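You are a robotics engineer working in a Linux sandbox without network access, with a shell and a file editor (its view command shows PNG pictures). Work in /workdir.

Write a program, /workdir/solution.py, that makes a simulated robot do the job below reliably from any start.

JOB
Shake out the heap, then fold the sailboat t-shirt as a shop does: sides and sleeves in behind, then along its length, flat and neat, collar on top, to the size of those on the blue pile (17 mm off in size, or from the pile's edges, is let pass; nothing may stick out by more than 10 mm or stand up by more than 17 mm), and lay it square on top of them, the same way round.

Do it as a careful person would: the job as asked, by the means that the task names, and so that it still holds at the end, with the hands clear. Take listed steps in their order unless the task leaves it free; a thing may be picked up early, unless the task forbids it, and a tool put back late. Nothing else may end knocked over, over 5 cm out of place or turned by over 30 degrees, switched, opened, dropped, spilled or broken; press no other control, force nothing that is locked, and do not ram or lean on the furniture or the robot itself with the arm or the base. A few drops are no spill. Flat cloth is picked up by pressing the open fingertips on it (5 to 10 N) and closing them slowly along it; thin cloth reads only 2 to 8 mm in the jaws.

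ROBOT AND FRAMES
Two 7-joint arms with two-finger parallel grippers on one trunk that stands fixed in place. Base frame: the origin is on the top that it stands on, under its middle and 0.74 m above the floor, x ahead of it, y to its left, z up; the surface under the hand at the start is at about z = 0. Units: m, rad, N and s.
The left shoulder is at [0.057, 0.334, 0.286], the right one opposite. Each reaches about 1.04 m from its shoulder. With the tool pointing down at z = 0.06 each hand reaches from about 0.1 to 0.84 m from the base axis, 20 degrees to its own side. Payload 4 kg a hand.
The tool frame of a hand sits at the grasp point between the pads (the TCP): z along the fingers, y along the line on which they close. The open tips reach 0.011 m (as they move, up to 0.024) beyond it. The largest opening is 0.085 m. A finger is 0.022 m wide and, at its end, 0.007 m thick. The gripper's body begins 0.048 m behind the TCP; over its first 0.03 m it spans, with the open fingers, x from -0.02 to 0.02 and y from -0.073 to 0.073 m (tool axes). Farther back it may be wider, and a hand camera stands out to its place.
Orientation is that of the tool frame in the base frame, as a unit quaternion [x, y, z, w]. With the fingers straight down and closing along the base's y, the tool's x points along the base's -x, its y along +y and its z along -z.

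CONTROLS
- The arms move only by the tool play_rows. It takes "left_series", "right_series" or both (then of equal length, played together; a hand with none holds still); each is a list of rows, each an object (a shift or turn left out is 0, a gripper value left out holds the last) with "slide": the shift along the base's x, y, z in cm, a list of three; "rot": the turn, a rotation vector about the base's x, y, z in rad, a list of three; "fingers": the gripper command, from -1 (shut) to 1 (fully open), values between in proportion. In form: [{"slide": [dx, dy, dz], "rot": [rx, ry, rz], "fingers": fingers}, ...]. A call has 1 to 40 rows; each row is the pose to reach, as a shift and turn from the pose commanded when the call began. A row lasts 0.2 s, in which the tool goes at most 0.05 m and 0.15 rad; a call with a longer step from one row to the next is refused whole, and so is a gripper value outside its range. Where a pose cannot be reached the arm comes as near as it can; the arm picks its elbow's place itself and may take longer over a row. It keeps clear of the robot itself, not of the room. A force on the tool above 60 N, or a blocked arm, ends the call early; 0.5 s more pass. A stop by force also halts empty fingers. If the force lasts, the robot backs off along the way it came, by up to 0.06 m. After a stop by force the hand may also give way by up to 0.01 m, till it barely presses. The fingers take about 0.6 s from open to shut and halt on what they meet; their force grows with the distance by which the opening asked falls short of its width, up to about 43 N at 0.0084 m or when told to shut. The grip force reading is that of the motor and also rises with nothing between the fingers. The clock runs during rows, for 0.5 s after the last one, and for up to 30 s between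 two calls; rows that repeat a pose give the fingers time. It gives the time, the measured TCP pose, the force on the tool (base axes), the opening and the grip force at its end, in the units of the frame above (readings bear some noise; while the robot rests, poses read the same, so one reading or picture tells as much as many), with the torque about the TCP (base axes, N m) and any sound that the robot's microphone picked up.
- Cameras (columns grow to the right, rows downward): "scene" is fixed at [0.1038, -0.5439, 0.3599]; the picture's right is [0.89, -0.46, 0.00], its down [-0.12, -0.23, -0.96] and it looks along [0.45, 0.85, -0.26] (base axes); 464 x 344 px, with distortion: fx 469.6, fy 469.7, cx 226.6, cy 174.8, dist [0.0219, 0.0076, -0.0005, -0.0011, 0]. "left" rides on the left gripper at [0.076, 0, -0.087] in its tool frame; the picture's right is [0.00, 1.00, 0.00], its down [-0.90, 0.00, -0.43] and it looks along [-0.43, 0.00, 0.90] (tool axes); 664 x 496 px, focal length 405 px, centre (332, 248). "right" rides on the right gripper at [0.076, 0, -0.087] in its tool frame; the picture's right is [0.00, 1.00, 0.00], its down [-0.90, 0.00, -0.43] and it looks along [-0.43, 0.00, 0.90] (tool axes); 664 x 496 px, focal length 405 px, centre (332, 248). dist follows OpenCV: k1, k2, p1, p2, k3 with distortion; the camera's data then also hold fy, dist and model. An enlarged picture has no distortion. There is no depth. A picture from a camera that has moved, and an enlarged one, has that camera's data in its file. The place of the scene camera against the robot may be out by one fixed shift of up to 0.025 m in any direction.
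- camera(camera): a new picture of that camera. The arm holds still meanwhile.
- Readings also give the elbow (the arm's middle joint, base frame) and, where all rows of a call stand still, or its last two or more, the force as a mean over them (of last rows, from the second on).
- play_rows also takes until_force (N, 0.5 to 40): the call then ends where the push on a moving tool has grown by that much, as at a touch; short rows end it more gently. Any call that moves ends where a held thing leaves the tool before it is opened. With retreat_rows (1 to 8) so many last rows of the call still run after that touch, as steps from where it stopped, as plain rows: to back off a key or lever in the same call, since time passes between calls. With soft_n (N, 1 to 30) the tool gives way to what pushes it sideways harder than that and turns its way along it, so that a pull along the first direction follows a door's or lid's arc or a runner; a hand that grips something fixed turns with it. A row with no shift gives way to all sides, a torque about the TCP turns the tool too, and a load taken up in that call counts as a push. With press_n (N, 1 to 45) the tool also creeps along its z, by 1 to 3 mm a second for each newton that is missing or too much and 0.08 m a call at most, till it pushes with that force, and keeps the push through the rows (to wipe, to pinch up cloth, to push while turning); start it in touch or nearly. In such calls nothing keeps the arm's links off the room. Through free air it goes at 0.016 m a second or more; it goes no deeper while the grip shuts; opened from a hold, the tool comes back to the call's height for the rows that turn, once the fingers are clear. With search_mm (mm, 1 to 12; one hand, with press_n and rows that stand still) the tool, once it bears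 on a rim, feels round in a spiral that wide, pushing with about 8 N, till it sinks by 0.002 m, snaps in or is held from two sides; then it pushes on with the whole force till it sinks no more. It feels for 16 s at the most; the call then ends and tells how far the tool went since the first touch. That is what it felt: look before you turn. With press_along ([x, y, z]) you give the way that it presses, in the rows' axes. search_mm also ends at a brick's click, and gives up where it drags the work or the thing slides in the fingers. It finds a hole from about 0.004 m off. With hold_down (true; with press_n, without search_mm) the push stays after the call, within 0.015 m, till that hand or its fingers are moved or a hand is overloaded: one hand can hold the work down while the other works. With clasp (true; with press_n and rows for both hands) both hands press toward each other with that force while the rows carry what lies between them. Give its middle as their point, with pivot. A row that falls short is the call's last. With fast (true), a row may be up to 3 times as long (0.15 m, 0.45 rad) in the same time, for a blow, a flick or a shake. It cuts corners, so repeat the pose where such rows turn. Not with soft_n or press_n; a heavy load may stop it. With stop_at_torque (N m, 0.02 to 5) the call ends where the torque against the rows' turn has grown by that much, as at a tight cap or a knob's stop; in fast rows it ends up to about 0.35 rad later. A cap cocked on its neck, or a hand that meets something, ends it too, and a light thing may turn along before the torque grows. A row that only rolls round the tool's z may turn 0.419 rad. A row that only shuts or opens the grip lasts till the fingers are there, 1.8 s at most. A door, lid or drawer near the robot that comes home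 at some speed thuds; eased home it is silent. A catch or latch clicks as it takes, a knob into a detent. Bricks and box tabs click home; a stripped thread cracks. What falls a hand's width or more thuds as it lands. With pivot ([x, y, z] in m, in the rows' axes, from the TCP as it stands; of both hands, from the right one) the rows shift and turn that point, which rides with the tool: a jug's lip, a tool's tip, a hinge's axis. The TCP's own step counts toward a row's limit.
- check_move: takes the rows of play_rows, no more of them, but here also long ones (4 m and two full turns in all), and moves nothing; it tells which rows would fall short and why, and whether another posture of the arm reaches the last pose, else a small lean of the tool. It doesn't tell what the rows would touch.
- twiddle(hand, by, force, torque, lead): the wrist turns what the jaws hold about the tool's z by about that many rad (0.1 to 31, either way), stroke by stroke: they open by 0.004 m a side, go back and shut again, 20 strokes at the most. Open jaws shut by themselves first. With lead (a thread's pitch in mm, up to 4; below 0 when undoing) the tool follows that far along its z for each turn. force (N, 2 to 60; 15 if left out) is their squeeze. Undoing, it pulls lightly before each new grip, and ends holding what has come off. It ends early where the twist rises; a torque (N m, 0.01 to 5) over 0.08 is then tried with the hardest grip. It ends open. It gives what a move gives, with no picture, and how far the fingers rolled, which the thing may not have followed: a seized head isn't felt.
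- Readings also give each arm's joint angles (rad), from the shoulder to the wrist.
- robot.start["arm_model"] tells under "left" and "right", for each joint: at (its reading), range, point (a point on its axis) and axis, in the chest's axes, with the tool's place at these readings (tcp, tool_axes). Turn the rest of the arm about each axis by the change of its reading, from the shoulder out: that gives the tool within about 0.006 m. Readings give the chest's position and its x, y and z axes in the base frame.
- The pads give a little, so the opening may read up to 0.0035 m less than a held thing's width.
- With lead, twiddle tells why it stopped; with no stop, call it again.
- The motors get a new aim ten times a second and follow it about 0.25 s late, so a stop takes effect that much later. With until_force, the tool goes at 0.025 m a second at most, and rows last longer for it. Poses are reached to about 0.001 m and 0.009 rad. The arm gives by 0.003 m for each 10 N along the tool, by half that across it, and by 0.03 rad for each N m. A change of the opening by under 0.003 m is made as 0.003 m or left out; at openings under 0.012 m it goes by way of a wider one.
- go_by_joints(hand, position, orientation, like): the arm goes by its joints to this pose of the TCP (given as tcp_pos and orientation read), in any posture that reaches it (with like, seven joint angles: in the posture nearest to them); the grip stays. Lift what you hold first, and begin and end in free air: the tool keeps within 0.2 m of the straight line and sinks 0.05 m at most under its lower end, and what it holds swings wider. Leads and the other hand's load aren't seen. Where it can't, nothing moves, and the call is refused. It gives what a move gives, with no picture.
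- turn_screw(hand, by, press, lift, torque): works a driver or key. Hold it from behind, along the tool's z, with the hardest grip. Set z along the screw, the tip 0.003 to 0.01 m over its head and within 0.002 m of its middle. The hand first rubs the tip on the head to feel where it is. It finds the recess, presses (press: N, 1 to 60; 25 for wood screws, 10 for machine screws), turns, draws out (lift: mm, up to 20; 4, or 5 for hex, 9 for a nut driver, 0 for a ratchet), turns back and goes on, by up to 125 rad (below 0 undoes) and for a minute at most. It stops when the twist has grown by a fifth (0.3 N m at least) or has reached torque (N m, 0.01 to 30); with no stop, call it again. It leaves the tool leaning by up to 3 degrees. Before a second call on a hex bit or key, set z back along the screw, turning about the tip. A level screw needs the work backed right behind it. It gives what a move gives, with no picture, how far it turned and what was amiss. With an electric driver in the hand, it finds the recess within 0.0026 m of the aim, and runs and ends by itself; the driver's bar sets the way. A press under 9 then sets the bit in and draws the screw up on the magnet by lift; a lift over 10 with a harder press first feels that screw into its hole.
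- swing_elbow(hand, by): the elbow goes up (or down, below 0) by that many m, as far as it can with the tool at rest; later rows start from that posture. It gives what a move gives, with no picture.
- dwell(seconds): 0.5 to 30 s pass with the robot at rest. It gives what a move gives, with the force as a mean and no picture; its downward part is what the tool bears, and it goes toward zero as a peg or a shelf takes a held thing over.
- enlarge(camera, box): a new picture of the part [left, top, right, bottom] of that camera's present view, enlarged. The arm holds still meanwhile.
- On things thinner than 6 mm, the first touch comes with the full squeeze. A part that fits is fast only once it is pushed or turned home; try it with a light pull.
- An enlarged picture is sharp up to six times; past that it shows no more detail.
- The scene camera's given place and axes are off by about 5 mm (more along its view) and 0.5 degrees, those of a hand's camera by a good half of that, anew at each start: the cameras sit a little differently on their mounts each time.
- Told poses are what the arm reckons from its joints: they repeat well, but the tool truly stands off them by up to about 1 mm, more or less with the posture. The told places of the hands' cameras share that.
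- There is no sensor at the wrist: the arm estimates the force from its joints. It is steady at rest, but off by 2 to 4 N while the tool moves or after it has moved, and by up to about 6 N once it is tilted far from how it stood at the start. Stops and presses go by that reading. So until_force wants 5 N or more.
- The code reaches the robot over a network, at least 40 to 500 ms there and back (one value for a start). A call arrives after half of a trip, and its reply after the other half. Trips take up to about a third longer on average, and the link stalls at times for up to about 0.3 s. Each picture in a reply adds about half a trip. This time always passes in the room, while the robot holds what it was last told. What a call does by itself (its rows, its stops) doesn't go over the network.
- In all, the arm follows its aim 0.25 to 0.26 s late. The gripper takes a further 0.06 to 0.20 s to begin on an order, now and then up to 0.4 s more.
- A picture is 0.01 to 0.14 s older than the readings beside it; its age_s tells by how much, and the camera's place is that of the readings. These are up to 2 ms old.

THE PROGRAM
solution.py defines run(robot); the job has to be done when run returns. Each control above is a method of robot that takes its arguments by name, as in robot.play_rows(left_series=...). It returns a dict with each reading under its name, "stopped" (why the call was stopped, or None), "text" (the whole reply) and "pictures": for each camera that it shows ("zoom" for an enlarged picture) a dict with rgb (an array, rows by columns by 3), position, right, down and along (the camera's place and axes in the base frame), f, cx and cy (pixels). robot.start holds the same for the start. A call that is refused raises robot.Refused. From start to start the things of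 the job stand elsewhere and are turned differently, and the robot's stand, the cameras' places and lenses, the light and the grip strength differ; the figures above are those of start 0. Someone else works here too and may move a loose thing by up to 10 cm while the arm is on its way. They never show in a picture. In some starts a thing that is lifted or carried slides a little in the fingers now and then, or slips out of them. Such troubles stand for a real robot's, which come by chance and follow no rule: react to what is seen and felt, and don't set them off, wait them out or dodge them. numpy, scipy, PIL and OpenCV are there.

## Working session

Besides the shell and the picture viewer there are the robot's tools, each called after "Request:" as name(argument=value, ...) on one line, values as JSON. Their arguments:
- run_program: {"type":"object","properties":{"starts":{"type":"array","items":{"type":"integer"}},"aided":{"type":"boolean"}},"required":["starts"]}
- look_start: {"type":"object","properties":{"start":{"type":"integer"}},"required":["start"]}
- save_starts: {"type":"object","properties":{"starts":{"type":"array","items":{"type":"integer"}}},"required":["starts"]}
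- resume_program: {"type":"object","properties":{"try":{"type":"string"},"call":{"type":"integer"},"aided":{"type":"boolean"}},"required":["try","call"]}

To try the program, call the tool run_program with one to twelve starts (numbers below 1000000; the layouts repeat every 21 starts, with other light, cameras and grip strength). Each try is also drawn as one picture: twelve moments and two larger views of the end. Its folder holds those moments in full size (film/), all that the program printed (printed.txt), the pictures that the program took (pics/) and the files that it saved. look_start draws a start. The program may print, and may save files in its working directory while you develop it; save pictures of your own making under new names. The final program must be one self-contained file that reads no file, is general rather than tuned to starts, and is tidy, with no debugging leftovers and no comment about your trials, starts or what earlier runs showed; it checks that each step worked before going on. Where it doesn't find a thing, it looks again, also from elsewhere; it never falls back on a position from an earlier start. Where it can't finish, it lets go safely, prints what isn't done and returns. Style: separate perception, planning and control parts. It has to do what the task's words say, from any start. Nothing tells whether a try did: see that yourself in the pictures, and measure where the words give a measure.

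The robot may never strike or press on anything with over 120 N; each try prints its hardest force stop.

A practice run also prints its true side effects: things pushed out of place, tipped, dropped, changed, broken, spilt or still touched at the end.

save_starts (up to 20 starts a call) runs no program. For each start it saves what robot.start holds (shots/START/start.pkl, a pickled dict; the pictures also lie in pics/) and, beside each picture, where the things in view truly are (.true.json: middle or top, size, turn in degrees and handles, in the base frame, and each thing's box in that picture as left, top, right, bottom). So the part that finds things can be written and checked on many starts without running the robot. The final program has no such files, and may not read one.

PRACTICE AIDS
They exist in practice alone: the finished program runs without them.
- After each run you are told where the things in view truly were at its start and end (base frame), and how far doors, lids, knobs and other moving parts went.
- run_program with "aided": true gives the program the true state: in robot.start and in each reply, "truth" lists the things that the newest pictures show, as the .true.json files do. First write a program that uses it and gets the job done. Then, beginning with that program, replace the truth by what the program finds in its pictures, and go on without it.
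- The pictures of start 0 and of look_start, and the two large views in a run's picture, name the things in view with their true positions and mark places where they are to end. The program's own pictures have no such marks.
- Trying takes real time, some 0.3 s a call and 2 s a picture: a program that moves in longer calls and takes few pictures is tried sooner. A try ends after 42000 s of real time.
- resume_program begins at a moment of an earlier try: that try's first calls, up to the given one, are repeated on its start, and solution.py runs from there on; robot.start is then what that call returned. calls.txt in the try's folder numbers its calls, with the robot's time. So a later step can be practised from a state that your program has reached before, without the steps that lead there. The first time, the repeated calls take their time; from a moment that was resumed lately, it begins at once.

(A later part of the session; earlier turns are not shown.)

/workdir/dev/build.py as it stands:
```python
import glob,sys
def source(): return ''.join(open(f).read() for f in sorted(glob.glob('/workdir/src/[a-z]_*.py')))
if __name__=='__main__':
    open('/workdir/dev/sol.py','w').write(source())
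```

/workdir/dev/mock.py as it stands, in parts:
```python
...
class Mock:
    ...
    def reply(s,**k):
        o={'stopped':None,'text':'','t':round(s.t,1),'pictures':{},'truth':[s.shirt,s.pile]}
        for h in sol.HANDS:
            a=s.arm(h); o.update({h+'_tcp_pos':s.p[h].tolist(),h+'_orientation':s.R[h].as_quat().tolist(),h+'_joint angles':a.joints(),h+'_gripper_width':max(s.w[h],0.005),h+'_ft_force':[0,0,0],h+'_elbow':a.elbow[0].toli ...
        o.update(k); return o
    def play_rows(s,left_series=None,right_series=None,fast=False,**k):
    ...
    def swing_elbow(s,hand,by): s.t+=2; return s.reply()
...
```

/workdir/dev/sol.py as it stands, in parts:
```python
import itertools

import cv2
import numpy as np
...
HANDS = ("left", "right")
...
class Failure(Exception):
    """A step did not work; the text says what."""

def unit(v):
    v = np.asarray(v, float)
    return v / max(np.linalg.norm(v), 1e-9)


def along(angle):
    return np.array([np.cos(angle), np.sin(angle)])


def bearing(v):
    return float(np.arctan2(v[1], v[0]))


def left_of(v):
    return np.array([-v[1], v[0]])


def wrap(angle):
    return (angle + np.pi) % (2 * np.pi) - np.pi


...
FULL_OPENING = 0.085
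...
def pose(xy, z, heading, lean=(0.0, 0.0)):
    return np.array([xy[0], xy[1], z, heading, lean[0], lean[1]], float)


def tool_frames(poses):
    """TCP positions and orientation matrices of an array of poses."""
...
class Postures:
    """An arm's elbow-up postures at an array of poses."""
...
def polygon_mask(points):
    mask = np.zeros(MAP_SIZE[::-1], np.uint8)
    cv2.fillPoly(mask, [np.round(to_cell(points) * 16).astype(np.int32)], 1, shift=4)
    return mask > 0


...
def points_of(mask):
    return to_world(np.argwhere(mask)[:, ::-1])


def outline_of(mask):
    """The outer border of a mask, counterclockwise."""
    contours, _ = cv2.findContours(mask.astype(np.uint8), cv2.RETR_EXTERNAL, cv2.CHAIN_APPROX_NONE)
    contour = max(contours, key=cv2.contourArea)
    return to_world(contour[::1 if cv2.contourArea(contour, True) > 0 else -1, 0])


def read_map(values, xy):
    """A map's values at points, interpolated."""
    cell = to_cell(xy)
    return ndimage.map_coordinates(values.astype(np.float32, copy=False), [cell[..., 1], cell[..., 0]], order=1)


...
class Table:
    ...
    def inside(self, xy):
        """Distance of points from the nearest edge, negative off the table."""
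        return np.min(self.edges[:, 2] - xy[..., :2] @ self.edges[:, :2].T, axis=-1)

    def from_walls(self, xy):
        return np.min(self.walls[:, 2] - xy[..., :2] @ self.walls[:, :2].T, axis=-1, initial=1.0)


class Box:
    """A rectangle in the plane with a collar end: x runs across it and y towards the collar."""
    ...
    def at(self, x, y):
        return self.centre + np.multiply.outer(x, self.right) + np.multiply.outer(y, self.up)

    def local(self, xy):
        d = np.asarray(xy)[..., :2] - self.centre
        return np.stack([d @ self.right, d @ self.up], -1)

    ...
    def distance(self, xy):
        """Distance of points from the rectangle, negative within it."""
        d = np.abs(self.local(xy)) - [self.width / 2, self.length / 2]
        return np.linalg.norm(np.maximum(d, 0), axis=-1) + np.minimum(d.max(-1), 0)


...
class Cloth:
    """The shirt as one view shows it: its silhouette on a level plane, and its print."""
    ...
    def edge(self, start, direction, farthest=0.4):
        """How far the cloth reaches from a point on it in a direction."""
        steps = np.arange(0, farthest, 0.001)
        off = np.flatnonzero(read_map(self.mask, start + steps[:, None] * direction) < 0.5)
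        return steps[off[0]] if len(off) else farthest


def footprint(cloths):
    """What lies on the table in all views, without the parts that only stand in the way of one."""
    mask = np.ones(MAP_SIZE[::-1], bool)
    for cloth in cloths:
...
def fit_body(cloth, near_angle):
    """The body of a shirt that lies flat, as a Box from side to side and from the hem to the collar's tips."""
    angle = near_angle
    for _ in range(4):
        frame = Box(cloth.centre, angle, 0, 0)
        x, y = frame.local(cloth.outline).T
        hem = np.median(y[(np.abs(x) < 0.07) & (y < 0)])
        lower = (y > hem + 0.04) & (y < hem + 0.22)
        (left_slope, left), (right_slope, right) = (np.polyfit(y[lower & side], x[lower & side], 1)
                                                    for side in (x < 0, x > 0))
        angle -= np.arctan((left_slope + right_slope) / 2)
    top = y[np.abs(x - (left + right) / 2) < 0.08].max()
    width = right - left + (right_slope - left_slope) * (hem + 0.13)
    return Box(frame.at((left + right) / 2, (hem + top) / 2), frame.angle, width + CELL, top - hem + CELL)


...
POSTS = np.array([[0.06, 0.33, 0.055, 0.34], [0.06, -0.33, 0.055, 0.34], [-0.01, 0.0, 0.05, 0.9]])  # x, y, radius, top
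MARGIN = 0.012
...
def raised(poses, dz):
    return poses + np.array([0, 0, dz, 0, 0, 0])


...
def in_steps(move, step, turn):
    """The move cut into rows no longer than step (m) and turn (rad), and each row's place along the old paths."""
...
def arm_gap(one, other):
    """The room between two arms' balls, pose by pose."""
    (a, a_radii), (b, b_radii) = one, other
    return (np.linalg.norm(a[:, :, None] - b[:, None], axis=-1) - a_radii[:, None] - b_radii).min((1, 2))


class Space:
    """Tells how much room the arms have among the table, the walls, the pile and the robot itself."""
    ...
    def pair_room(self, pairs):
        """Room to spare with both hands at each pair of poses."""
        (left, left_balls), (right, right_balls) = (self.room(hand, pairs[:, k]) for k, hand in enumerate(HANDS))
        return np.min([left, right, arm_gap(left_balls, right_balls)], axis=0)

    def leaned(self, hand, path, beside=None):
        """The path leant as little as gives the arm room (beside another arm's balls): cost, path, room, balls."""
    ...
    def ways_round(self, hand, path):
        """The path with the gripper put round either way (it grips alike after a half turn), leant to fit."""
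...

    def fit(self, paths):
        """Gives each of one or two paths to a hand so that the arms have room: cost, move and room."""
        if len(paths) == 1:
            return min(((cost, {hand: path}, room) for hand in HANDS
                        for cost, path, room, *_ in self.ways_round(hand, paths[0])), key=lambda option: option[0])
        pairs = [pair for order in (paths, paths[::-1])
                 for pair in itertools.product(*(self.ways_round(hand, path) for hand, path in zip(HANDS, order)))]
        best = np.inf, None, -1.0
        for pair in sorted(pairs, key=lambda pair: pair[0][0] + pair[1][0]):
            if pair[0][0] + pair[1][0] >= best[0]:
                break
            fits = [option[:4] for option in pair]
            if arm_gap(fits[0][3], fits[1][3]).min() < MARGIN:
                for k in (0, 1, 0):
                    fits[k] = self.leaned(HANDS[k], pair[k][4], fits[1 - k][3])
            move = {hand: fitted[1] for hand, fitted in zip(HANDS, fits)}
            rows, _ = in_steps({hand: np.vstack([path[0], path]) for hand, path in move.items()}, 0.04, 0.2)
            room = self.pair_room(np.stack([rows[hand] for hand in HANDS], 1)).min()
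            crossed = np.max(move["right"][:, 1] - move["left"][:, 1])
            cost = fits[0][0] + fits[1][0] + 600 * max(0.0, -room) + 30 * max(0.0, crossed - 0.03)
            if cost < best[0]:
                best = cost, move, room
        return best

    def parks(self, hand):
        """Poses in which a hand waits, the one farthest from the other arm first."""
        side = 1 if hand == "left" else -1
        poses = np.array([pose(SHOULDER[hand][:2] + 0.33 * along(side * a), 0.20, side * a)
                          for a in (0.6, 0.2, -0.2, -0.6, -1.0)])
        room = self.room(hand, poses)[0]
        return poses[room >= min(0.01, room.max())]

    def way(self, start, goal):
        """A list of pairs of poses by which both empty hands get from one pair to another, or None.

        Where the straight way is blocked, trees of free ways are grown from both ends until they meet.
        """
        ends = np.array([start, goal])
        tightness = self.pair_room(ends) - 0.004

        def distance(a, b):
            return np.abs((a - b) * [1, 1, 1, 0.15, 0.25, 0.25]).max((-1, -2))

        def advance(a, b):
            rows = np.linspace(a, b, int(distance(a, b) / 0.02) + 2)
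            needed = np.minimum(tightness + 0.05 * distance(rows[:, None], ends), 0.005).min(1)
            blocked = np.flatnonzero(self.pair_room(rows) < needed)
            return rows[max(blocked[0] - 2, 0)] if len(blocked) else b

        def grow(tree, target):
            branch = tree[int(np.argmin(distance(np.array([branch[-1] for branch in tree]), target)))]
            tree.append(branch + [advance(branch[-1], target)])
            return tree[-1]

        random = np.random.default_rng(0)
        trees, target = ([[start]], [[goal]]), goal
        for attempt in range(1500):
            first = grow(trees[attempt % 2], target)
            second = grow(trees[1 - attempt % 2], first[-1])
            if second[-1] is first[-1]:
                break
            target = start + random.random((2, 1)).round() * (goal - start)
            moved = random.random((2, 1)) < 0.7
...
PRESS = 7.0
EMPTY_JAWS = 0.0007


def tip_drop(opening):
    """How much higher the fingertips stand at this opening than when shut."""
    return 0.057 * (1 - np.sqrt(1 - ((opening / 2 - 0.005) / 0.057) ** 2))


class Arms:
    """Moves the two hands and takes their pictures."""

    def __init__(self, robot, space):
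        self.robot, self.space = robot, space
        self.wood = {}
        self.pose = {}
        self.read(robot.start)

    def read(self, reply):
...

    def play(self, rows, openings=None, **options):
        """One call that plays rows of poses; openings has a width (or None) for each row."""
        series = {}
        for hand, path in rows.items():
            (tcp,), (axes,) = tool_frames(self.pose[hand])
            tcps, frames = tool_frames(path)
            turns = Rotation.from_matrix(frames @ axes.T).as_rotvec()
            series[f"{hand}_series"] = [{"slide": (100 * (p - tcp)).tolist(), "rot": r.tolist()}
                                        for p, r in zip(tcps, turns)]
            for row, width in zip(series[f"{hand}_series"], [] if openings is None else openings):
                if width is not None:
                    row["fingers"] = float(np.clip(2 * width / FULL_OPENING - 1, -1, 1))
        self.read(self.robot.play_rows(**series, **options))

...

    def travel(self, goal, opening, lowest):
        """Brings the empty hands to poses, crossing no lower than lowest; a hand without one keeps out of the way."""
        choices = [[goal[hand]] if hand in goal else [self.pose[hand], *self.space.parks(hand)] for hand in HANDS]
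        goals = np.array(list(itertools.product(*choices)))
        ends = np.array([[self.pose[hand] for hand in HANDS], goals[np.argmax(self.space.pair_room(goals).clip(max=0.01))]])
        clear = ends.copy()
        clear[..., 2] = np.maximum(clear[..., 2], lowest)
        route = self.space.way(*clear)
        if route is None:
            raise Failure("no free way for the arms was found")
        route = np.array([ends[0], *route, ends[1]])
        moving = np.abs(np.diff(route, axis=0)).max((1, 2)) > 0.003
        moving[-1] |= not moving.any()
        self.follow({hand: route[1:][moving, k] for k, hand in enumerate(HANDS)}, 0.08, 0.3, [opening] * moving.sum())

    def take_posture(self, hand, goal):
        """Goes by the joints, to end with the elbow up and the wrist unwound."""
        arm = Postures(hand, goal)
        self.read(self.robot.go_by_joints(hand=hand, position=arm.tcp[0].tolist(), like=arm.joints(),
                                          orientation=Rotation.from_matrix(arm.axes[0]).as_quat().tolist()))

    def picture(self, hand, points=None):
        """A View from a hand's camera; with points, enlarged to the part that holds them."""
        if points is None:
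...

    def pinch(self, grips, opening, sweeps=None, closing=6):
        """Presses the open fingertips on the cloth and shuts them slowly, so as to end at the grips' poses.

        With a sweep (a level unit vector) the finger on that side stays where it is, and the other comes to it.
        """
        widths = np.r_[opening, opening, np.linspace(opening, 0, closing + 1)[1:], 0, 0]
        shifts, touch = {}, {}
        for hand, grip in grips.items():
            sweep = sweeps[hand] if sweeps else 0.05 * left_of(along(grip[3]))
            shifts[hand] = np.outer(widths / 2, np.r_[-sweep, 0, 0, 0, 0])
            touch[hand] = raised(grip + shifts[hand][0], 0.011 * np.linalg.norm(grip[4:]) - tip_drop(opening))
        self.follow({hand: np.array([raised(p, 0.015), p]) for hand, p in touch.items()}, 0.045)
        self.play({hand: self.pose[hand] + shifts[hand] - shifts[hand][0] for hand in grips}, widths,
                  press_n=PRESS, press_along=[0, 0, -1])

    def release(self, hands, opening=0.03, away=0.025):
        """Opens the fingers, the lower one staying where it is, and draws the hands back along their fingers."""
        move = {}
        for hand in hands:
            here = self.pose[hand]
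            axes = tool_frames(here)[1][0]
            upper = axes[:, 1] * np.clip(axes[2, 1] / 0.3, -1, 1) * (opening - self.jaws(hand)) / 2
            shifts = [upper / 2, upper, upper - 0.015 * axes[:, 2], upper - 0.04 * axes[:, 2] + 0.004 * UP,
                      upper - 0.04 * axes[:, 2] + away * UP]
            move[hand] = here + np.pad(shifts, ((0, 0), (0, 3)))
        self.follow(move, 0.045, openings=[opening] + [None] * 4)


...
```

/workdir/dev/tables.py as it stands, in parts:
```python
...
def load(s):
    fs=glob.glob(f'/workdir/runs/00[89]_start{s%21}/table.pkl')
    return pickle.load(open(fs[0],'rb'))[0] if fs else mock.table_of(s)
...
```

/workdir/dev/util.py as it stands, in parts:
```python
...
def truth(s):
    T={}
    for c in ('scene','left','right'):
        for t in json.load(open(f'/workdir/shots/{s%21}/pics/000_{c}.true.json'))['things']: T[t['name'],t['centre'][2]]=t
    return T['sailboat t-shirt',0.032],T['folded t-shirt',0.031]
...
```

View /workdir/view/a.png

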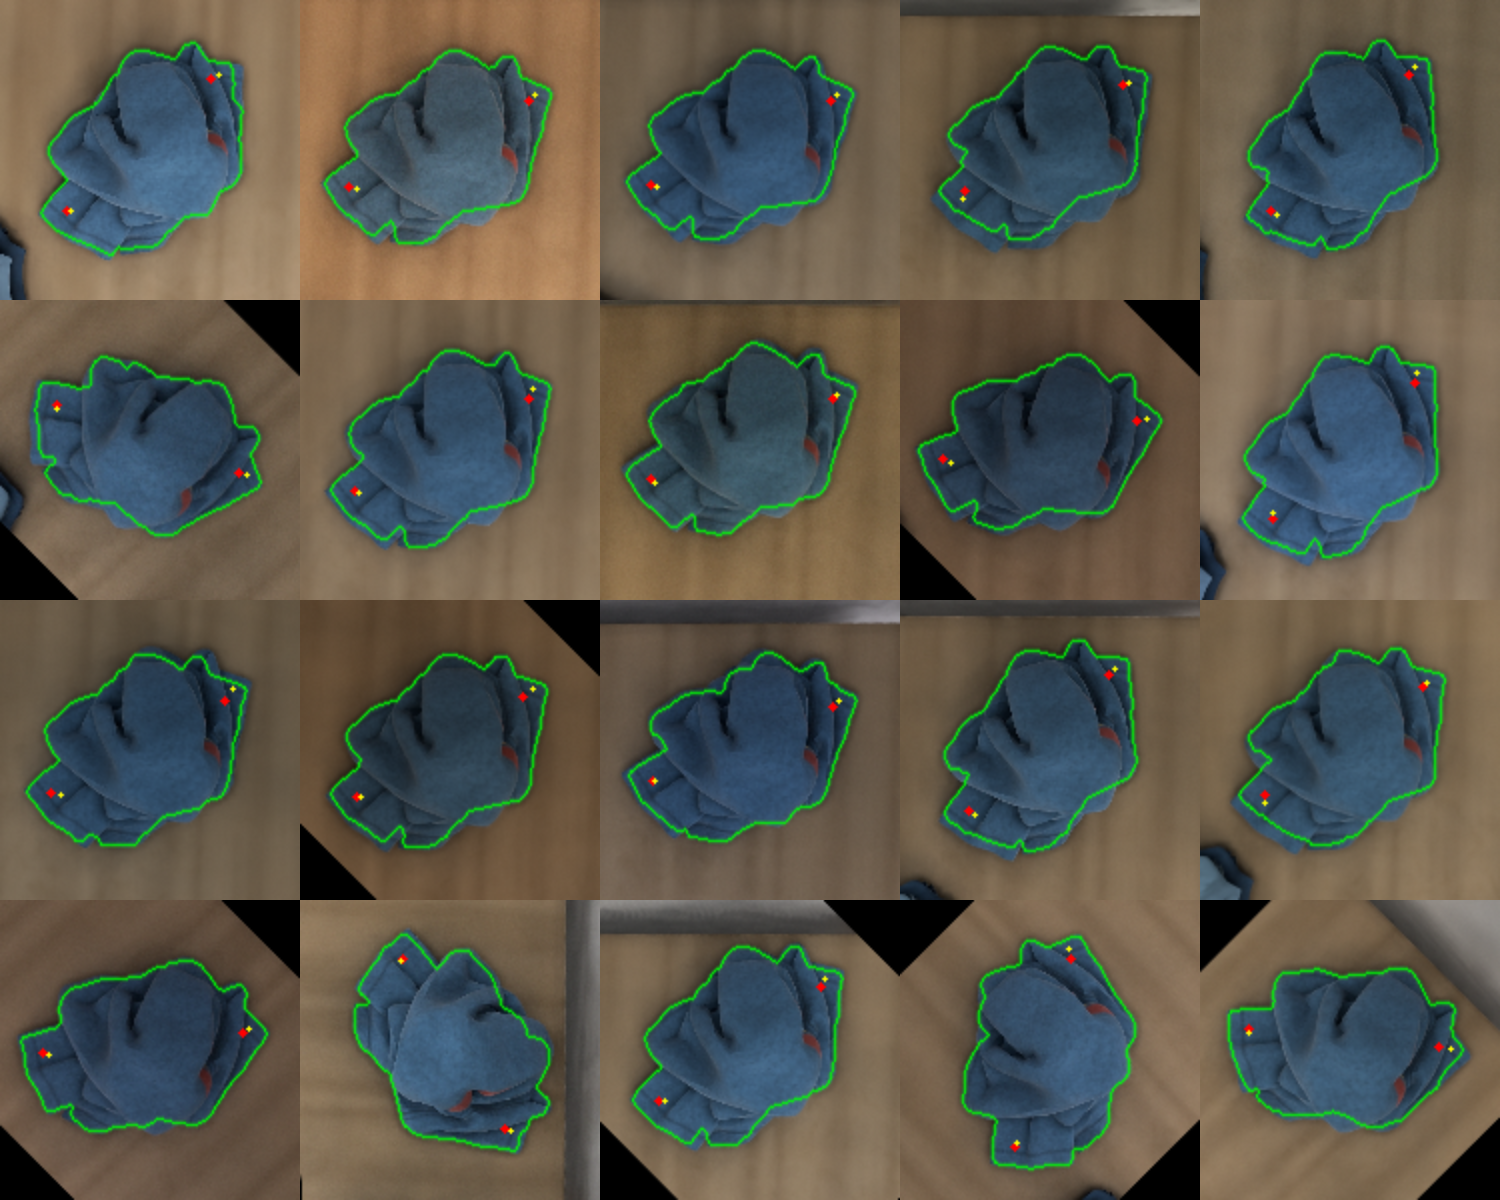

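```bash
cd /workdir && cp -r src /tmp/src_old && python - <<'EOF'
import re
p='src/a_base.py'; s=open(p).read()
s=s.replace("import itertools\n","import itertools\nimport re\n")
s=s.replace('''def wrap(angle):''','''def rotated(v, angle):
    return np.cos(angle) * v + np.sin(angle) * left_of(v)


def wrap(angle):''')
open(p,'w').write(s)
p='src/b_perception.py'; s=open(p).read()
s=s.replace("(y < hem + 0.22)","(y < hem + 0.19)").replace("(hem + 0.13)","(hem + 0.115)")
s=s.replace('''        off = np.flatnonzero(read_map(self.mask, start + steps[:, None] * direction) < 0.5)
        return steps[off[0]] if len(off) else farthest
''','''        off = np.flatnonzero(read_map(self.mask, start + steps[:, None] * direction) < 0.5)
        return steps[off[0]] if len(off) else farthest

    def inside_edge(self, start, direction, inset):
        """The point that lies inset from the cloth's edge, on the way from start in a direction."""
        return start + (self.edge(start, direction) - inset) * direction
''')
open(p,'w').write(s)
EOF
cat > src/d_plan.py <<'EOF'


# ----------------------------------------------------------------------------
# Planning: the steps
#
# Places on the shirt are (x, y): from its middle line, and up from its hem.
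# ----------------------------------------------------------------------------

SHIRT_WIDTH, SHIRT_LENGTH = 0.322, 0.437
HALF_OUTLINE = np.array([[0.161, 0.0], [0.161, 0.255], [0.2, 0.228], [0.255, 0.285], [0.19, 0.345], [0.125, 0.40],
                         [0.052, 0.437]])
ON_TABLE, LAID = 0.004, 0.012
PILE_TOP = 0.042
LEVEL = np.zeros(2)


class Grip:
    """A pinch across the cloth's edge: where the fingers meet, and the direction that leads off the cloth."""

    def __init__(self, place, outward, z=ON_TABLE, lean=0.0):
        self.place, self.outward = place, outward
        self.pose = pose(place, z, bearing(outward) + np.pi / 2, lean * outward)


class Step:
    """What two hands do from pinch to release; Space.fit decides which hand takes which path.

    With sweep the inner finger stays where it is and the outer one comes to it. A step with a shake
    has it at that knot of its paths.
    """

    def __init__(self, grips, paths, opening, sweep=False, pace=0.045, shake=None):
        self.grips, self.paths, self.opening = grips, paths, opening
        self.sweep, self.pace, self.shake = sweep, pace, shake


def carry_over(grips, stations, half, final_turns=(0.0, 0.0), lift=0.08):
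    """Two paths that lift two grips and take them side by side through stations (middle, z, direction, lean).

    The first grip ends on the left of the stations' direction; the fingers end closing along that
    direction, but for final_turns. The first station is knot 8.
    """
    first_middle, first_z, direction, first_lean = stations[0]
    middle, span = (grips[0].place + grips[1].place) / 2, grips[0].place - grips[1].place
    turn = wrap(bearing(left_of(direction)) - bearing(span))
    paths = []
    for side, grip, final_turn in zip((1, -1), grips, final_turns):
        heading = grip.pose[3]
        change = turn + wrap(2 * (bearing(direction) + np.pi / 2 + final_turn - heading - turn)) / 2
        knots = [grip.pose, pose(grip.place, lift, heading, grip.pose[4:] / 2)]
        for share in np.arange(1, 7) / 7:
            apart = np.linalg.norm(span) / 2 * (1 - share) + half * share
            place = middle + share * (first_middle - middle) + side * apart * along(bearing(span) + share * turn)
            lean = share * first_lean + max(0.0, 0.5 - share) * grip.pose[4:]
            knots.append(pose(place, lift + (first_z - lift) * share ** 0.5, heading + share * change, lean))
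        knots += [pose(place + side * half * left_of(way), z, heading + change + wrap(bearing(way) - bearing(direction)), lean)
                  for place, z, way, lean in stations]
        paths.append(np.array(knots))
    return paths


def lay_down(grips, half, end, direction, drop, back=False):
    """Hangs the shirt from two grips, shakes it, and lays it down on a slope that ends at end."""
    run = drop + 0.02
    stations = [(end - 0.62 * run * direction, drop + 0.03, direction, LEVEL)]
    stations += [(end - share * run * direction, LAID + share * (drop - LAID), direction, LEVEL)
                 for share in (1.0, 0.75, 0.5, 0.25, 0.0)]
    if back:
        stations[-2:] = [(end - 0.06 * direction, 0.11, direction, LEVEL), (end - 0.02 * direction, 0.10, direction, LEVEL),
                         (end - 0.11 * direction, 0.015, direction, LEVEL)]
    return Step(grips, carry_over(grips, stations, half), 0.05, shake=8)


def fold_over(grip, end, end_z, lean, rise=0.88):
    """A path that goes up and down at about 45 degrees, so that the flap does not pull at the rest."""
    share = np.linspace(0, 1, 7)
    start_z, span = grip.pose[2], end - grip.place
    z = start_z + share * (end_z - start_z) + rise * np.linalg.norm(span) * np.minimum(share, 1 - share)
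    leans = np.outer(np.clip(1.25 * share, 0, 1), lean * unit(span) - grip.pose[4:]) + grip.pose[4:]
    return np.column_stack([grip.place + np.outer(share, span), z, np.full(7, grip.pose[3]), leans])


def fold_side(grips, body, side, half_width, lean=0.4, rise=0.88, sleeve_z=0.018):
    """Folds one side, held at the hem and at the sleeve, in over the back."""
    paths = []
    for grip, end_z in zip(grips, (LAID, sleeve_z)):
        x, y = body.local(grip.place)
        paths.append(fold_over(grip, body.at(2 * side * (half_width - 0.002) - x, y), end_z, lean, rise))
    return Step(grips, paths, 0.036, sweep=True, pace=0.025)


def fold_length(grips, strip, line, lean=0.4, rise=0.88):
    """Folds the strip, held at one end, about a line across it (in the strip's frame)."""
    paths = []
    for grip in grips:
        x, y = strip.local(grip.place)
        paths.append(fold_over(grip, strip.at(x, 2 * line - y), 0.024, lean, rise))
    return Step(grips, paths, 0.04, sweep=True, pace=0.03)


def flip_onto(grips, packet, pile, lean=0.3):
    """Lifts the packet, collar underneath, by its fold, and lays it on the pile with the collar landing first."""
    x, y = packet.local(np.array([grip.place for grip in grips])).T
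    hanging = packet.length / 2 - y.mean()
    direction = -pile.up
    end = pile.at(0.0, packet.length / 2 - hanging)
    run = hanging + 0.03
    stations = [(end - run * direction, PILE_TOP + hanging + 0.04, direction, LEVEL)]
    stations += [(end - share * run * direction, PILE_TOP + 0.02 + share ** 0.9 * (hanging - 0.01), direction,
                  (1 - share) * lean * direction) for share in (1.0, 0.75, 0.5, 0.25, 0.0)]
    order = np.argsort(x)
    grips = [grips[k] for k in order]
    turns = [wrap(bearing(grip.outward) - bearing(-packet.up)) for grip in grips]
    return Step(grips, carry_over(grips, stations, np.ptp(x) / 2, [-t for t in turns]), 0.05, pace=0.03)


# ----------------------------------------------------------------------------
# Planning: where on the table to work
# ----------------------------------------------------------------------------

def dense(polygon, spacing=0.04):
    return np.concatenate([np.linspace(a, b, int(np.linalg.norm(b - a) / spacing) + 2)[:-1]
                           for a, b in zip(polygon, np.roll(polygon, -1, 0))])


def mirrored(half):
    return np.vstack([half, (half * [-1, 1])[::-1]])


def clearance(space, xy):
    """How far points on the table are from its edges, the walls, the pile and the robot."""
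    posts = (np.linalg.norm(xy[..., None, :] - POSTS[:, :2], axis=-1) - POSTS[:, 2]).min(-1)
    return np.min([space.pile.distance(xy) - 0.015, space.table.inside(xy), space.table.from_walls(xy) - 0.01,
                   posts - 0.02, xy[..., 0] - 0.08], axis=0)


def clear_places(space, shape, angle, enough=0.03, most=3):
    """A few places, well apart, for a shape's origin, with the clearance that the shape has at each."""
    grid = np.mgrid[0.1:0.85:0.01, -0.6:0.6:0.01].reshape(2, -1).T
    grid = grid[clearance(space, grid) > 0.08]
    room = clearance(space, grid[:, None] + Box(LEVEL, angle, 0, 0).at(*shape.T)).min(1)
    merit = np.minimum(room, enough) + 0.1 * room - 0.03 * np.linalg.norm(grid - [0.4, 0.0], axis=1)
    places = []
    for k in np.argsort(-merit):
        if len(places) == most or merit[k] < merit.max() - 0.015:
            break
        if all(np.linalg.norm(grid[k] - place) > 0.04 for place, _ in places):
            places.append((grid[k], room[k]))
    return places
EOF
python - <<'EOF'
p='/workdir/src/e_control.py'; s=open(p).read()
a=s.index('    def play(self'); b=s.index('    def travel(self')
s=s[:a]+'''    def series(self, rows, openings=()):
        """Rows of poses as the robot takes them; openings has a width (or None) for each row."""
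        series = {}
        for hand, path in rows.items():
            (tcp,), (axes,) = tool_frames(self.pose[hand])
            tcps, frames = tool_frames(path)
            turns = Rotation.from_matrix(frames @ axes.T).as_rotvec()
            series[f"{hand}_series"] = [{"slide": (100 * (p - tcp)).tolist(), "rot": r.tolist()}
                                        for p, r in zip(tcps, turns)]
            for row, width in zip(series[f"{hand}_series"], openings):
                if width is not None:
                    row["fingers"] = float(np.clip(2 * width / FULL_OPENING - 1, -1, 1))
        return series

    def play(self, rows, openings=(), **options):
        self.read(self.robot.play_rows(**self.series(rows, openings), **options))

    def rows_in_reach(self, rows):
        """How many of the rows the robot can play as it stands."""
        short = re.findall(r"row (\\d+)", self.robot.check_move(**self.series(rows))["text"])
        return min(map(int, short)) - 1 if short else len(next(iter(rows.values())))

    def can_follow(self, move):
        """Whether the robot finds the whole of a move in reach."""
        for step in (0.06, 0.1, 0.2):
            rows, places = in_steps({hand: np.vstack([self.pose[hand], path]) for hand, path in move.items()}, step, 4 * step)
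            if len(places) <= 40:
                break
        return self.rows_in_reach({hand: path[:40] for hand, path in rows.items()}) == min(len(places), 40)

    def raise_elbows(self, tolerance):
        """Swings each elbow up that has sunk away from where the planning takes it to be."""
        for hand in HANDS:
            offset = Postures(hand, self.pose[hand]).elbow[0] - self.reply[f"{hand}_elbow"]
            if np.linalg.norm(offset) > tolerance:
                try:
                    self.read(self.robot.swing_elbow(hand=hand, by=float(max(offset[2], 0.0) + 0.02)))
                except self.robot.Refused:
                    pass

    def follow(self, move, step=0.04, turn=0.14, openings=None, checked=True):
        """Goes along a move from the present poses; openings has a width (or None) for each of its poses."""
        rows, places = in_steps({hand: np.vstack([self.pose[hand], path]) for hand, path in move.items()}, step, turn)
        widths = [None if openings is None else openings[int(np.ceil(place - 1e-9)) - 1] for place in places]
        options = {"fast": True} if step > 0.048 or turn > 0.148 else {}
        done, halted_at = 0, None
        while done < len(places):
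            part = {hand: path[done:done + 40] for hand, path in rows.items()}
            count = min(40, len(places) - done)
            free = self.rows_in_reach(part) if checked else count
            end = done + (count if free == count else max(free - 1, 0))
            if end > done:
                self.play({hand: path[done:end] for hand, path in rows.items()}, widths[done:end], **options)
                short = max(np.linalg.norm(self.pose[hand][:3] - path[end - 1, :3]) for hand, path in rows.items())
                if self.reply["stopped"] or short > 0.02:
                    raise Failure(f"a move ended early ({self.reply['stopped'] or 'out of reach'})")
            if free < count:
                if halted_at == end:
                    raise Blocked("the arms cannot go on")
                self.raise_elbows(0.02)
                halted_at = end
            done = end

'''+s[b:]
a=s.index('    def travel(self'); b=s.index('    def take_posture')
s=s[:a]+'''    def travel(self, goal, opening, lowest):
        """Brings the empty hands to poses, crossing no lower than lowest; a hand without one keeps out of the way."""
        choices = [[goal[hand]] if hand in goal else [self.pose[hand], *self.space.parks(hand)] for hand in HANDS]
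        goals = np.array(list(itertools.product(*choices)))
        goals = goals[np.argmax(self.space.pair_room(goals).clip(max=0.01))]
        for attempt in range(4):
            ends = np.array([[self.pose[hand] for hand in HANDS], goals])
            clear = ends.copy()
            clear[..., 2] = np.maximum(clear[..., 2], lowest)
            route = self.space.way(*clear, margin=0.005 + 0.01 * attempt, seed=attempt)
            if route is None:
                continue
            route = np.array([ends[0], *route, ends[1]])
            moving = np.abs(np.diff(route, axis=0)).max((1, 2)) > 0.003
            moving[-1] |= not moving.any()
            try:
                self.follow({hand: route[1:][moving, k] for k, hand in enumerate(HANDS)}, 0.08, 0.3, [opening] * moving.sum())
                return self.raise_elbows(0.05)
            except Blocked:
                continue
        raise Blocked("no free way for the arms was found")

'''+s[b:]
a=s.index('    def pinch(self'); b=s.index('    def release(self')
s=s[:a]+'''    def pinch(self, grips, opening):
        """Presses the open fingertips on the cloth and closes them slowly along it, to end at the grips' poses.

        A grip is a pose and the hand's shift from it for each metre that the jaws are open.
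        """
        widths = np.r_[opening, np.linspace(opening, NEARLY_SHUT, int((opening - NEARLY_SHUT) / 0.009) + 2)]
        touch = {hand: touching(*grip, opening) for hand, grip in grips.items()}
        self.follow({hand: np.array([raised(p, 0.015), p]) for hand, p in touch.items()}, 0.045, checked=False)
        self.play({hand: self.pose[hand] + np.outer(widths - opening, shift) for hand, (_, shift) in grips.items()},
                  widths, press_n=PRESS, press_along=[0, 0, -1])
        # Shut under the press, the fingers would stall on the table before they grip hard.
        self.play({hand: np.tile(raised(self.pose[hand] - NEARLY_SHUT * shift * [1, 1, 0.5, 0, 0, 0], 0.002), (2, 1))
                   for hand, (_, shift) in grips.items()}, [0.0])

    def shake(self, direction):
        swing = np.outer([1, 1, -1, -1, 1, 1, -1, -1, 0, 0], np.r_[0.04 * direction, 0, 0, 0, 0])
        self.play({hand: self.pose[hand] + swing for hand in HANDS}, fast=True)

'''+s[b:]
s=s.replace("self.follow(move, 0.045, openings=[opening] + [None] * 4)","self.follow(move, 0.045, openings=[opening] + [None] * 4, checked=False)")
s=s.replace("EMPTY_JAWS = 0.0007\n","NEARLY_SHUT, EMPTY_JAWS = 0.018, 0.0007\n")
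s=s.replace('''class Arms:''','''def touching(grip, shift, opening):
    """The pose in which the open fingertips touch the cloth for a grip."""
    return raised(grip + opening * shift, 0.009 * np.linalg.norm(grip[4:]) - tip_drop(opening))


class Arms:''')
open(p,'w').write(s)
p='/workdir/src/a_base.py'; s=open(p).read()
s=s.replace('''def unit(v):''','''class Blocked(Failure):
    """The arms cannot make a move."""


def unit(v):''')
open(p,'w').write(s)
p='/workdir/src/c_space.py'; s=open(p).read()
s=s.replace("def way(self, start, goal):","def way(self, start, goal, margin, seed):").replace("distance(rows[:, None], ends), 0.005)","distance(rows[:, None], ends), margin)").replace("default_rng(0)","default_rng(seed)")
a=s.index('    def fit(self'); b=s.index('    def parks')
s=s[:a]+'''    def fit(self, paths, wanted=1):
        """The best ways to give two paths to the hands: cost, move, room and which path each hand takes."""
        pairs = [(pair, order) for order in ((0, 1), (1, 0))
                 for pair in itertools.product(*(self.ways_round(hand, paths[k]) for hand, k in zip(HANDS, order)))]
        found = []
        for pair, order in sorted(pairs, key=lambda item: item[0][0][0] + item[0][1][0]):
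            if len(found) >= wanted and pair[0][0] + pair[1][0] >= found[wanted - 1][0]:
                break
            fits = [option[:4] for option in pair]
            if arm_gap(fits[0][3], fits[1][3]).min() < MARGIN:
                for k in (0, 1, 0):
                    fits[k] = self.leaned(HANDS[k], pair[k][4], fits[1 - k][3])
            move = {hand: fitted[1] for hand, fitted in zip(HANDS, fits)}
            rows, _ = in_steps({hand: np.vstack([path[0], path]) for hand, path in move.items()}, 0.04, 0.2)
            room = self.pair_room(np.stack([rows[hand] for hand in HANDS], 1)).min()
            crossed = np.max(move["right"][:, 1] - move["left"][:, 1])
            cost = fits[0][0] + fits[1][0] + 600 * max(0.0, -room) + 30 * max(0.0, crossed - 0.03)
            found = sorted(found + [(cost, move, room, dict(zip(HANDS, order)))], key=lambda item: item[0])
        return found[:wanted]

'''+s[b:]
open(p,'w').write(s)
EOF
cd dev && python build.py && cat > t15.py <<'EOF'
from sol import *
import sol,tables,util,time,sys
class Shape:
    """Stand-in for a Cloth made from a polygon."""
    def __init__(s,P): s.mask=polygon_mask(P); s.outline=outline_of(s.mask); s.centre=points_of(s.mask).mean(0)
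    edge=Cloth.edge; inside_edge=Cloth.inside_edge
def space_of(s):
    sp=Space(); sp.table=tables.load(s); sh,pl=util.truth(s); sp.pile=Box(pl['centre'][:2],np.radians(pl['yaw']+90),0.184,0.223,0.031); return sp
def steps_at(body,pile):
    h=-body.length/2; at=lambda x,y:body.at(x,h+y); out=[]
    g=[Grip(at(s*0.153,0.008),rotated(-body.up,s*0.01)) for s in(1,-1)]
    st=lay_down(g,0.153,at(0,0.008),-body.up,0.44); st.paths=[p[8:] for p in st.paths]; out.append(st)
    for s in(1,-1): out.append(fold_side([Grip(at(s*0.137,0.013),s*body.right),Grip(at(s*0.227,0.285),s*body.right)],body,s,0.0915))
    out.append(fold_length([Grip(at(s*0.066,0.024),rotated(-body.up,s*0.37),0.008) for s in(1,-1)],body,h+0.21))
    pk=Box(at(0,0.323),body.angle,0.183,0.227)
    out.append(flip_onto([Grip(pk.at(s*0.066,-0.103),rotated(-body.up,s*0.2),0.012,0.3) for s in(1,-1)],pk,pile))
    return out
if __name__=='__main__':
  SH=dense(mirrored(HALF_OUTLINE))-[0,SHIRT_LENGTH/2]; ims=[]
  for s in map(int,sys.argv[1:]):
    sp=space_of(s); t=time.time(); res=[]
    cands=[(room,a,p) for a in np.radians(np.arange(0,360,10)) for p,room in clear_places(sp,SH,a)]
    top=min(0.02,max(c[0] for c in cands)); cands=sorted([c for c in cands if c[0]>top-0.03],key=lambda c:-c[0])[:40]
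    for room,a,p in cands:
        b=Box(p,a,SHIRT_WIDTH,SHIRT_LENGTH); f=[sp.fit(st.paths)[0] for st in steps_at(b,sp.pile)]
        res.append((sum(x[0] for x in f)+500*max(0,0.025-room),room,np.degrees(a),p,[round(float(x[0]),1) for x in f]))
    res.sort(key=lambda r:r[0]); r=res[0]
    print(s,len(cands),'top %.3f'%top,*['| %.1f room %.3f a %d %s %s'%(r[0],r[1],r[2],np.round(r[3],2),r[4]) for r in res[:2]],round(time.time()-t),flush=True)
EOF
(python t15.py 0 1 2 3 4 5 6 7 8 9 10 > /tmp/o1 &  python t15.py 11 12 13 14 15 16 17 18 19 20 > /tmp/o2; wait); cat /tmp/o1 /tmp/o2
```

```text
0 40 top 0.013 | 21.7 room -0.000 a 230 [ 0.38 -0.16] [4.2, 0.1, 1.3, 0.8, 2.6] | 23.1 room 0.003 a 220 [ 0.37 -0.13] [6.6, 0.1, 0.6, 2.4, 2.6] 8
1 40 top -0.003 | 64.4 room -0.016 a 70 [ 0.29 -0.08] [6.0, 22.5, 4.1, 2.1, 9.0] | 67.1 room -0.020 a 220 [ 0.29 -0.15] [31.4, 0.5, 4.8, 3.5, 4.4] 9
2 24 top 0.010 | 34.9 room -0.016 a 0 [ 0.46 -0.13] [5.4, 2.1, 1.9, 1.4, 3.4] | 42.9 room -0.005 a 10 [ 0.46 -0.13] [18.6, 3.4, 1.5, 1.5, 3.1] 5
3 40 top 0.020 | 10.7 room 0.017 a 100 [ 0.41 -0.12] [1.0, 0.4, 0.3, 1.6, 3.7] | 13.6 room 0.021 a 210 [ 0.44 -0.1 ] [4.7, 0.3, 1.4, 1.7, 3.5] 8
4 40 top 0.015 | 27.7 room 0.005 a 100 [ 0.37 -0.12] [2.0, 7.2, 3.3, 2.3, 2.9] | 34.5 room -0.000 a 220 [ 0.35 -0.12] [14.8, 0.1, 0.9, 2.8, 3.2] 8
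5 40 top -0.042 | 159.7 room -0.060 a 50 [ 0.49 -0.13] [7.7, 104.3, 0.9, 2.1, 2.2] | 162.8 room -0.050 a 59 [ 0.49 -0.14] [21.1, 96.5, 0.9, 5.0, 1.9] 9
6 40 top -0.001 | 83.3 room -0.026 a 70 [ 0.28 -0.06] [8.9, 35.4, 6.0, 3.1, 4.4] | 113.3 room -0.030 a 220 [ 0.27 -0.17] [35.6, 1.6, 7.7, 5.3, 35.9] 9
7 40 top 0.020 | 21.6 room 0.013 a 220 [ 0.44 -0.11] [1.0, 0.1, 3.4, 1.7, 9.5] | 22.9 room 0.015 a 210 [ 0.44 -0.1 ] [4.7, 0.3, 1.4, 1.7, 9.7] 8
8 40 top 0.020 | 17.4 room 0.008 a 90 [ 0.43 -0.15] [1.8, 1.1, 0.8, 2.3, 2.7] | 19.7 room 0.008 a 90 [ 0.39 -0.15] [0.8, 1.1, 4.3, 2.3, 2.7] 9
9 40 top 0.014 | 27.7 room -0.001 a 90 [ 0.41 -0.16] [0.8, 1.1, 1.3, 2.3, 9.0] | 30.0 room 0.014 a 0 [ 0.48 -0.11] [9.5, 2.0, 1.9, 1.4, 9.8] 8
10 37 top -0.004 | 67.9 room -0.029 a 140 [0.27 0.15] [30.3, 0.8, 1.2, 3.4, 5.0] | 76.4 room -0.028 a 150 [0.28 0.18] [32.4, 0.6, 0.7, 4.4, 11.7] 9
11 40 top 0.020 | 17.6 room 0.008 a 230 [ 0.35 -0.14] [3.3, 0.1, 0.9, 1.3, 3.6] | 18.2 room 0.016 a 70 [ 0.34 -0.1 ] [2.8, 3.5, 1.8, 1.2, 4.2] 8
12 40 top 0.020 | 5.8 room 0.030 a 230 [ 0.35 -0.13] [1.5, 0.1, 0.4, 1.3, 2.4] | 9.4 room 0.023 a 100 [ 0.37 -0.11] [1.5, 1.1, 1.4, 2.1, 2.1] 9
13 40 top 0.020 | 14.8 room 0.011 a 230 [ 0.35 -0.15] [2.7, 0.1, 0.8, 1.1, 2.8] | 16.9 room 0.017 a 100 [ 0.37 -0.12] [2.0, 3.8, 2.3, 2.3, 2.3] 7
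14 40 top -0.007 | 38.7 room -0.012 a 220 [ 0.36 -0.15] [13.3, 0.1, 1.2, 2.7, 2.7] | 42.5 room -0.014 a 230 [ 0.37 -0.17] [12.7, 0.2, 3.3, 1.4, 5.5] 8
15 40 top 0.002 | 32.7 room -0.018 a 90 [ 0.48 -0.17] [2.4, 1.9, 0.3, 2.8, 3.9] | 37.4 room -0.010 a 90 [ 0.52 -0.17] [1.8, 10.5, 0.4, 3.2, 3.9] 9
16 37 top -0.006 | 117.6 room -0.026 a 239 [ 0.32 -0.25] [44.2, 1.6, 38.0, 3.0, 5.4] | 119.2 room -0.029 a 140 [ 0.27 -0.13] [44.5, 0.2, 21.7, 21.3, 4.4] 9
17 40 top 0.020 | 6.9 room 0.078 a 110 [0.42 0.2 ] [2.1, 0.5, 0.5, 1.0, 2.7] | 7.1 room 0.065 a 270 [0.4  0.18] [1.4, 0.5, 0.9, 1.7, 2.6] 8
18 40 top 0.020 | 6.4 room 0.025 a 100 [ 0.41 -0.11] [1.0, 0.7, 0.3, 1.6, 2.9] | 8.9 room 0.025 a 100 [ 0.37 -0.11] [1.5, 1.1, 1.4, 2.1, 2.9] 7
19 40 top 0.004 | 36.2 room -0.010 a 260 [0.49 0.08] [1.6, 0.1, 3.7, 3.7, 9.6] | 36.9 room -0.008 a 270 [0.51 0.07] [2.1, 0.1, 2.1, 2.4, 13.8] 8
20 40 top -0.042 | 216.1 room -0.050 a 190 [ 0.3  -0.29] [57.2, 1.8, 88.5, 24.2, 7.0] | 223.1 room -0.049 a 180 [ 0.25 -0.29] [57.6, 4.1, 68.0, 49.4, 7.2] 9
```

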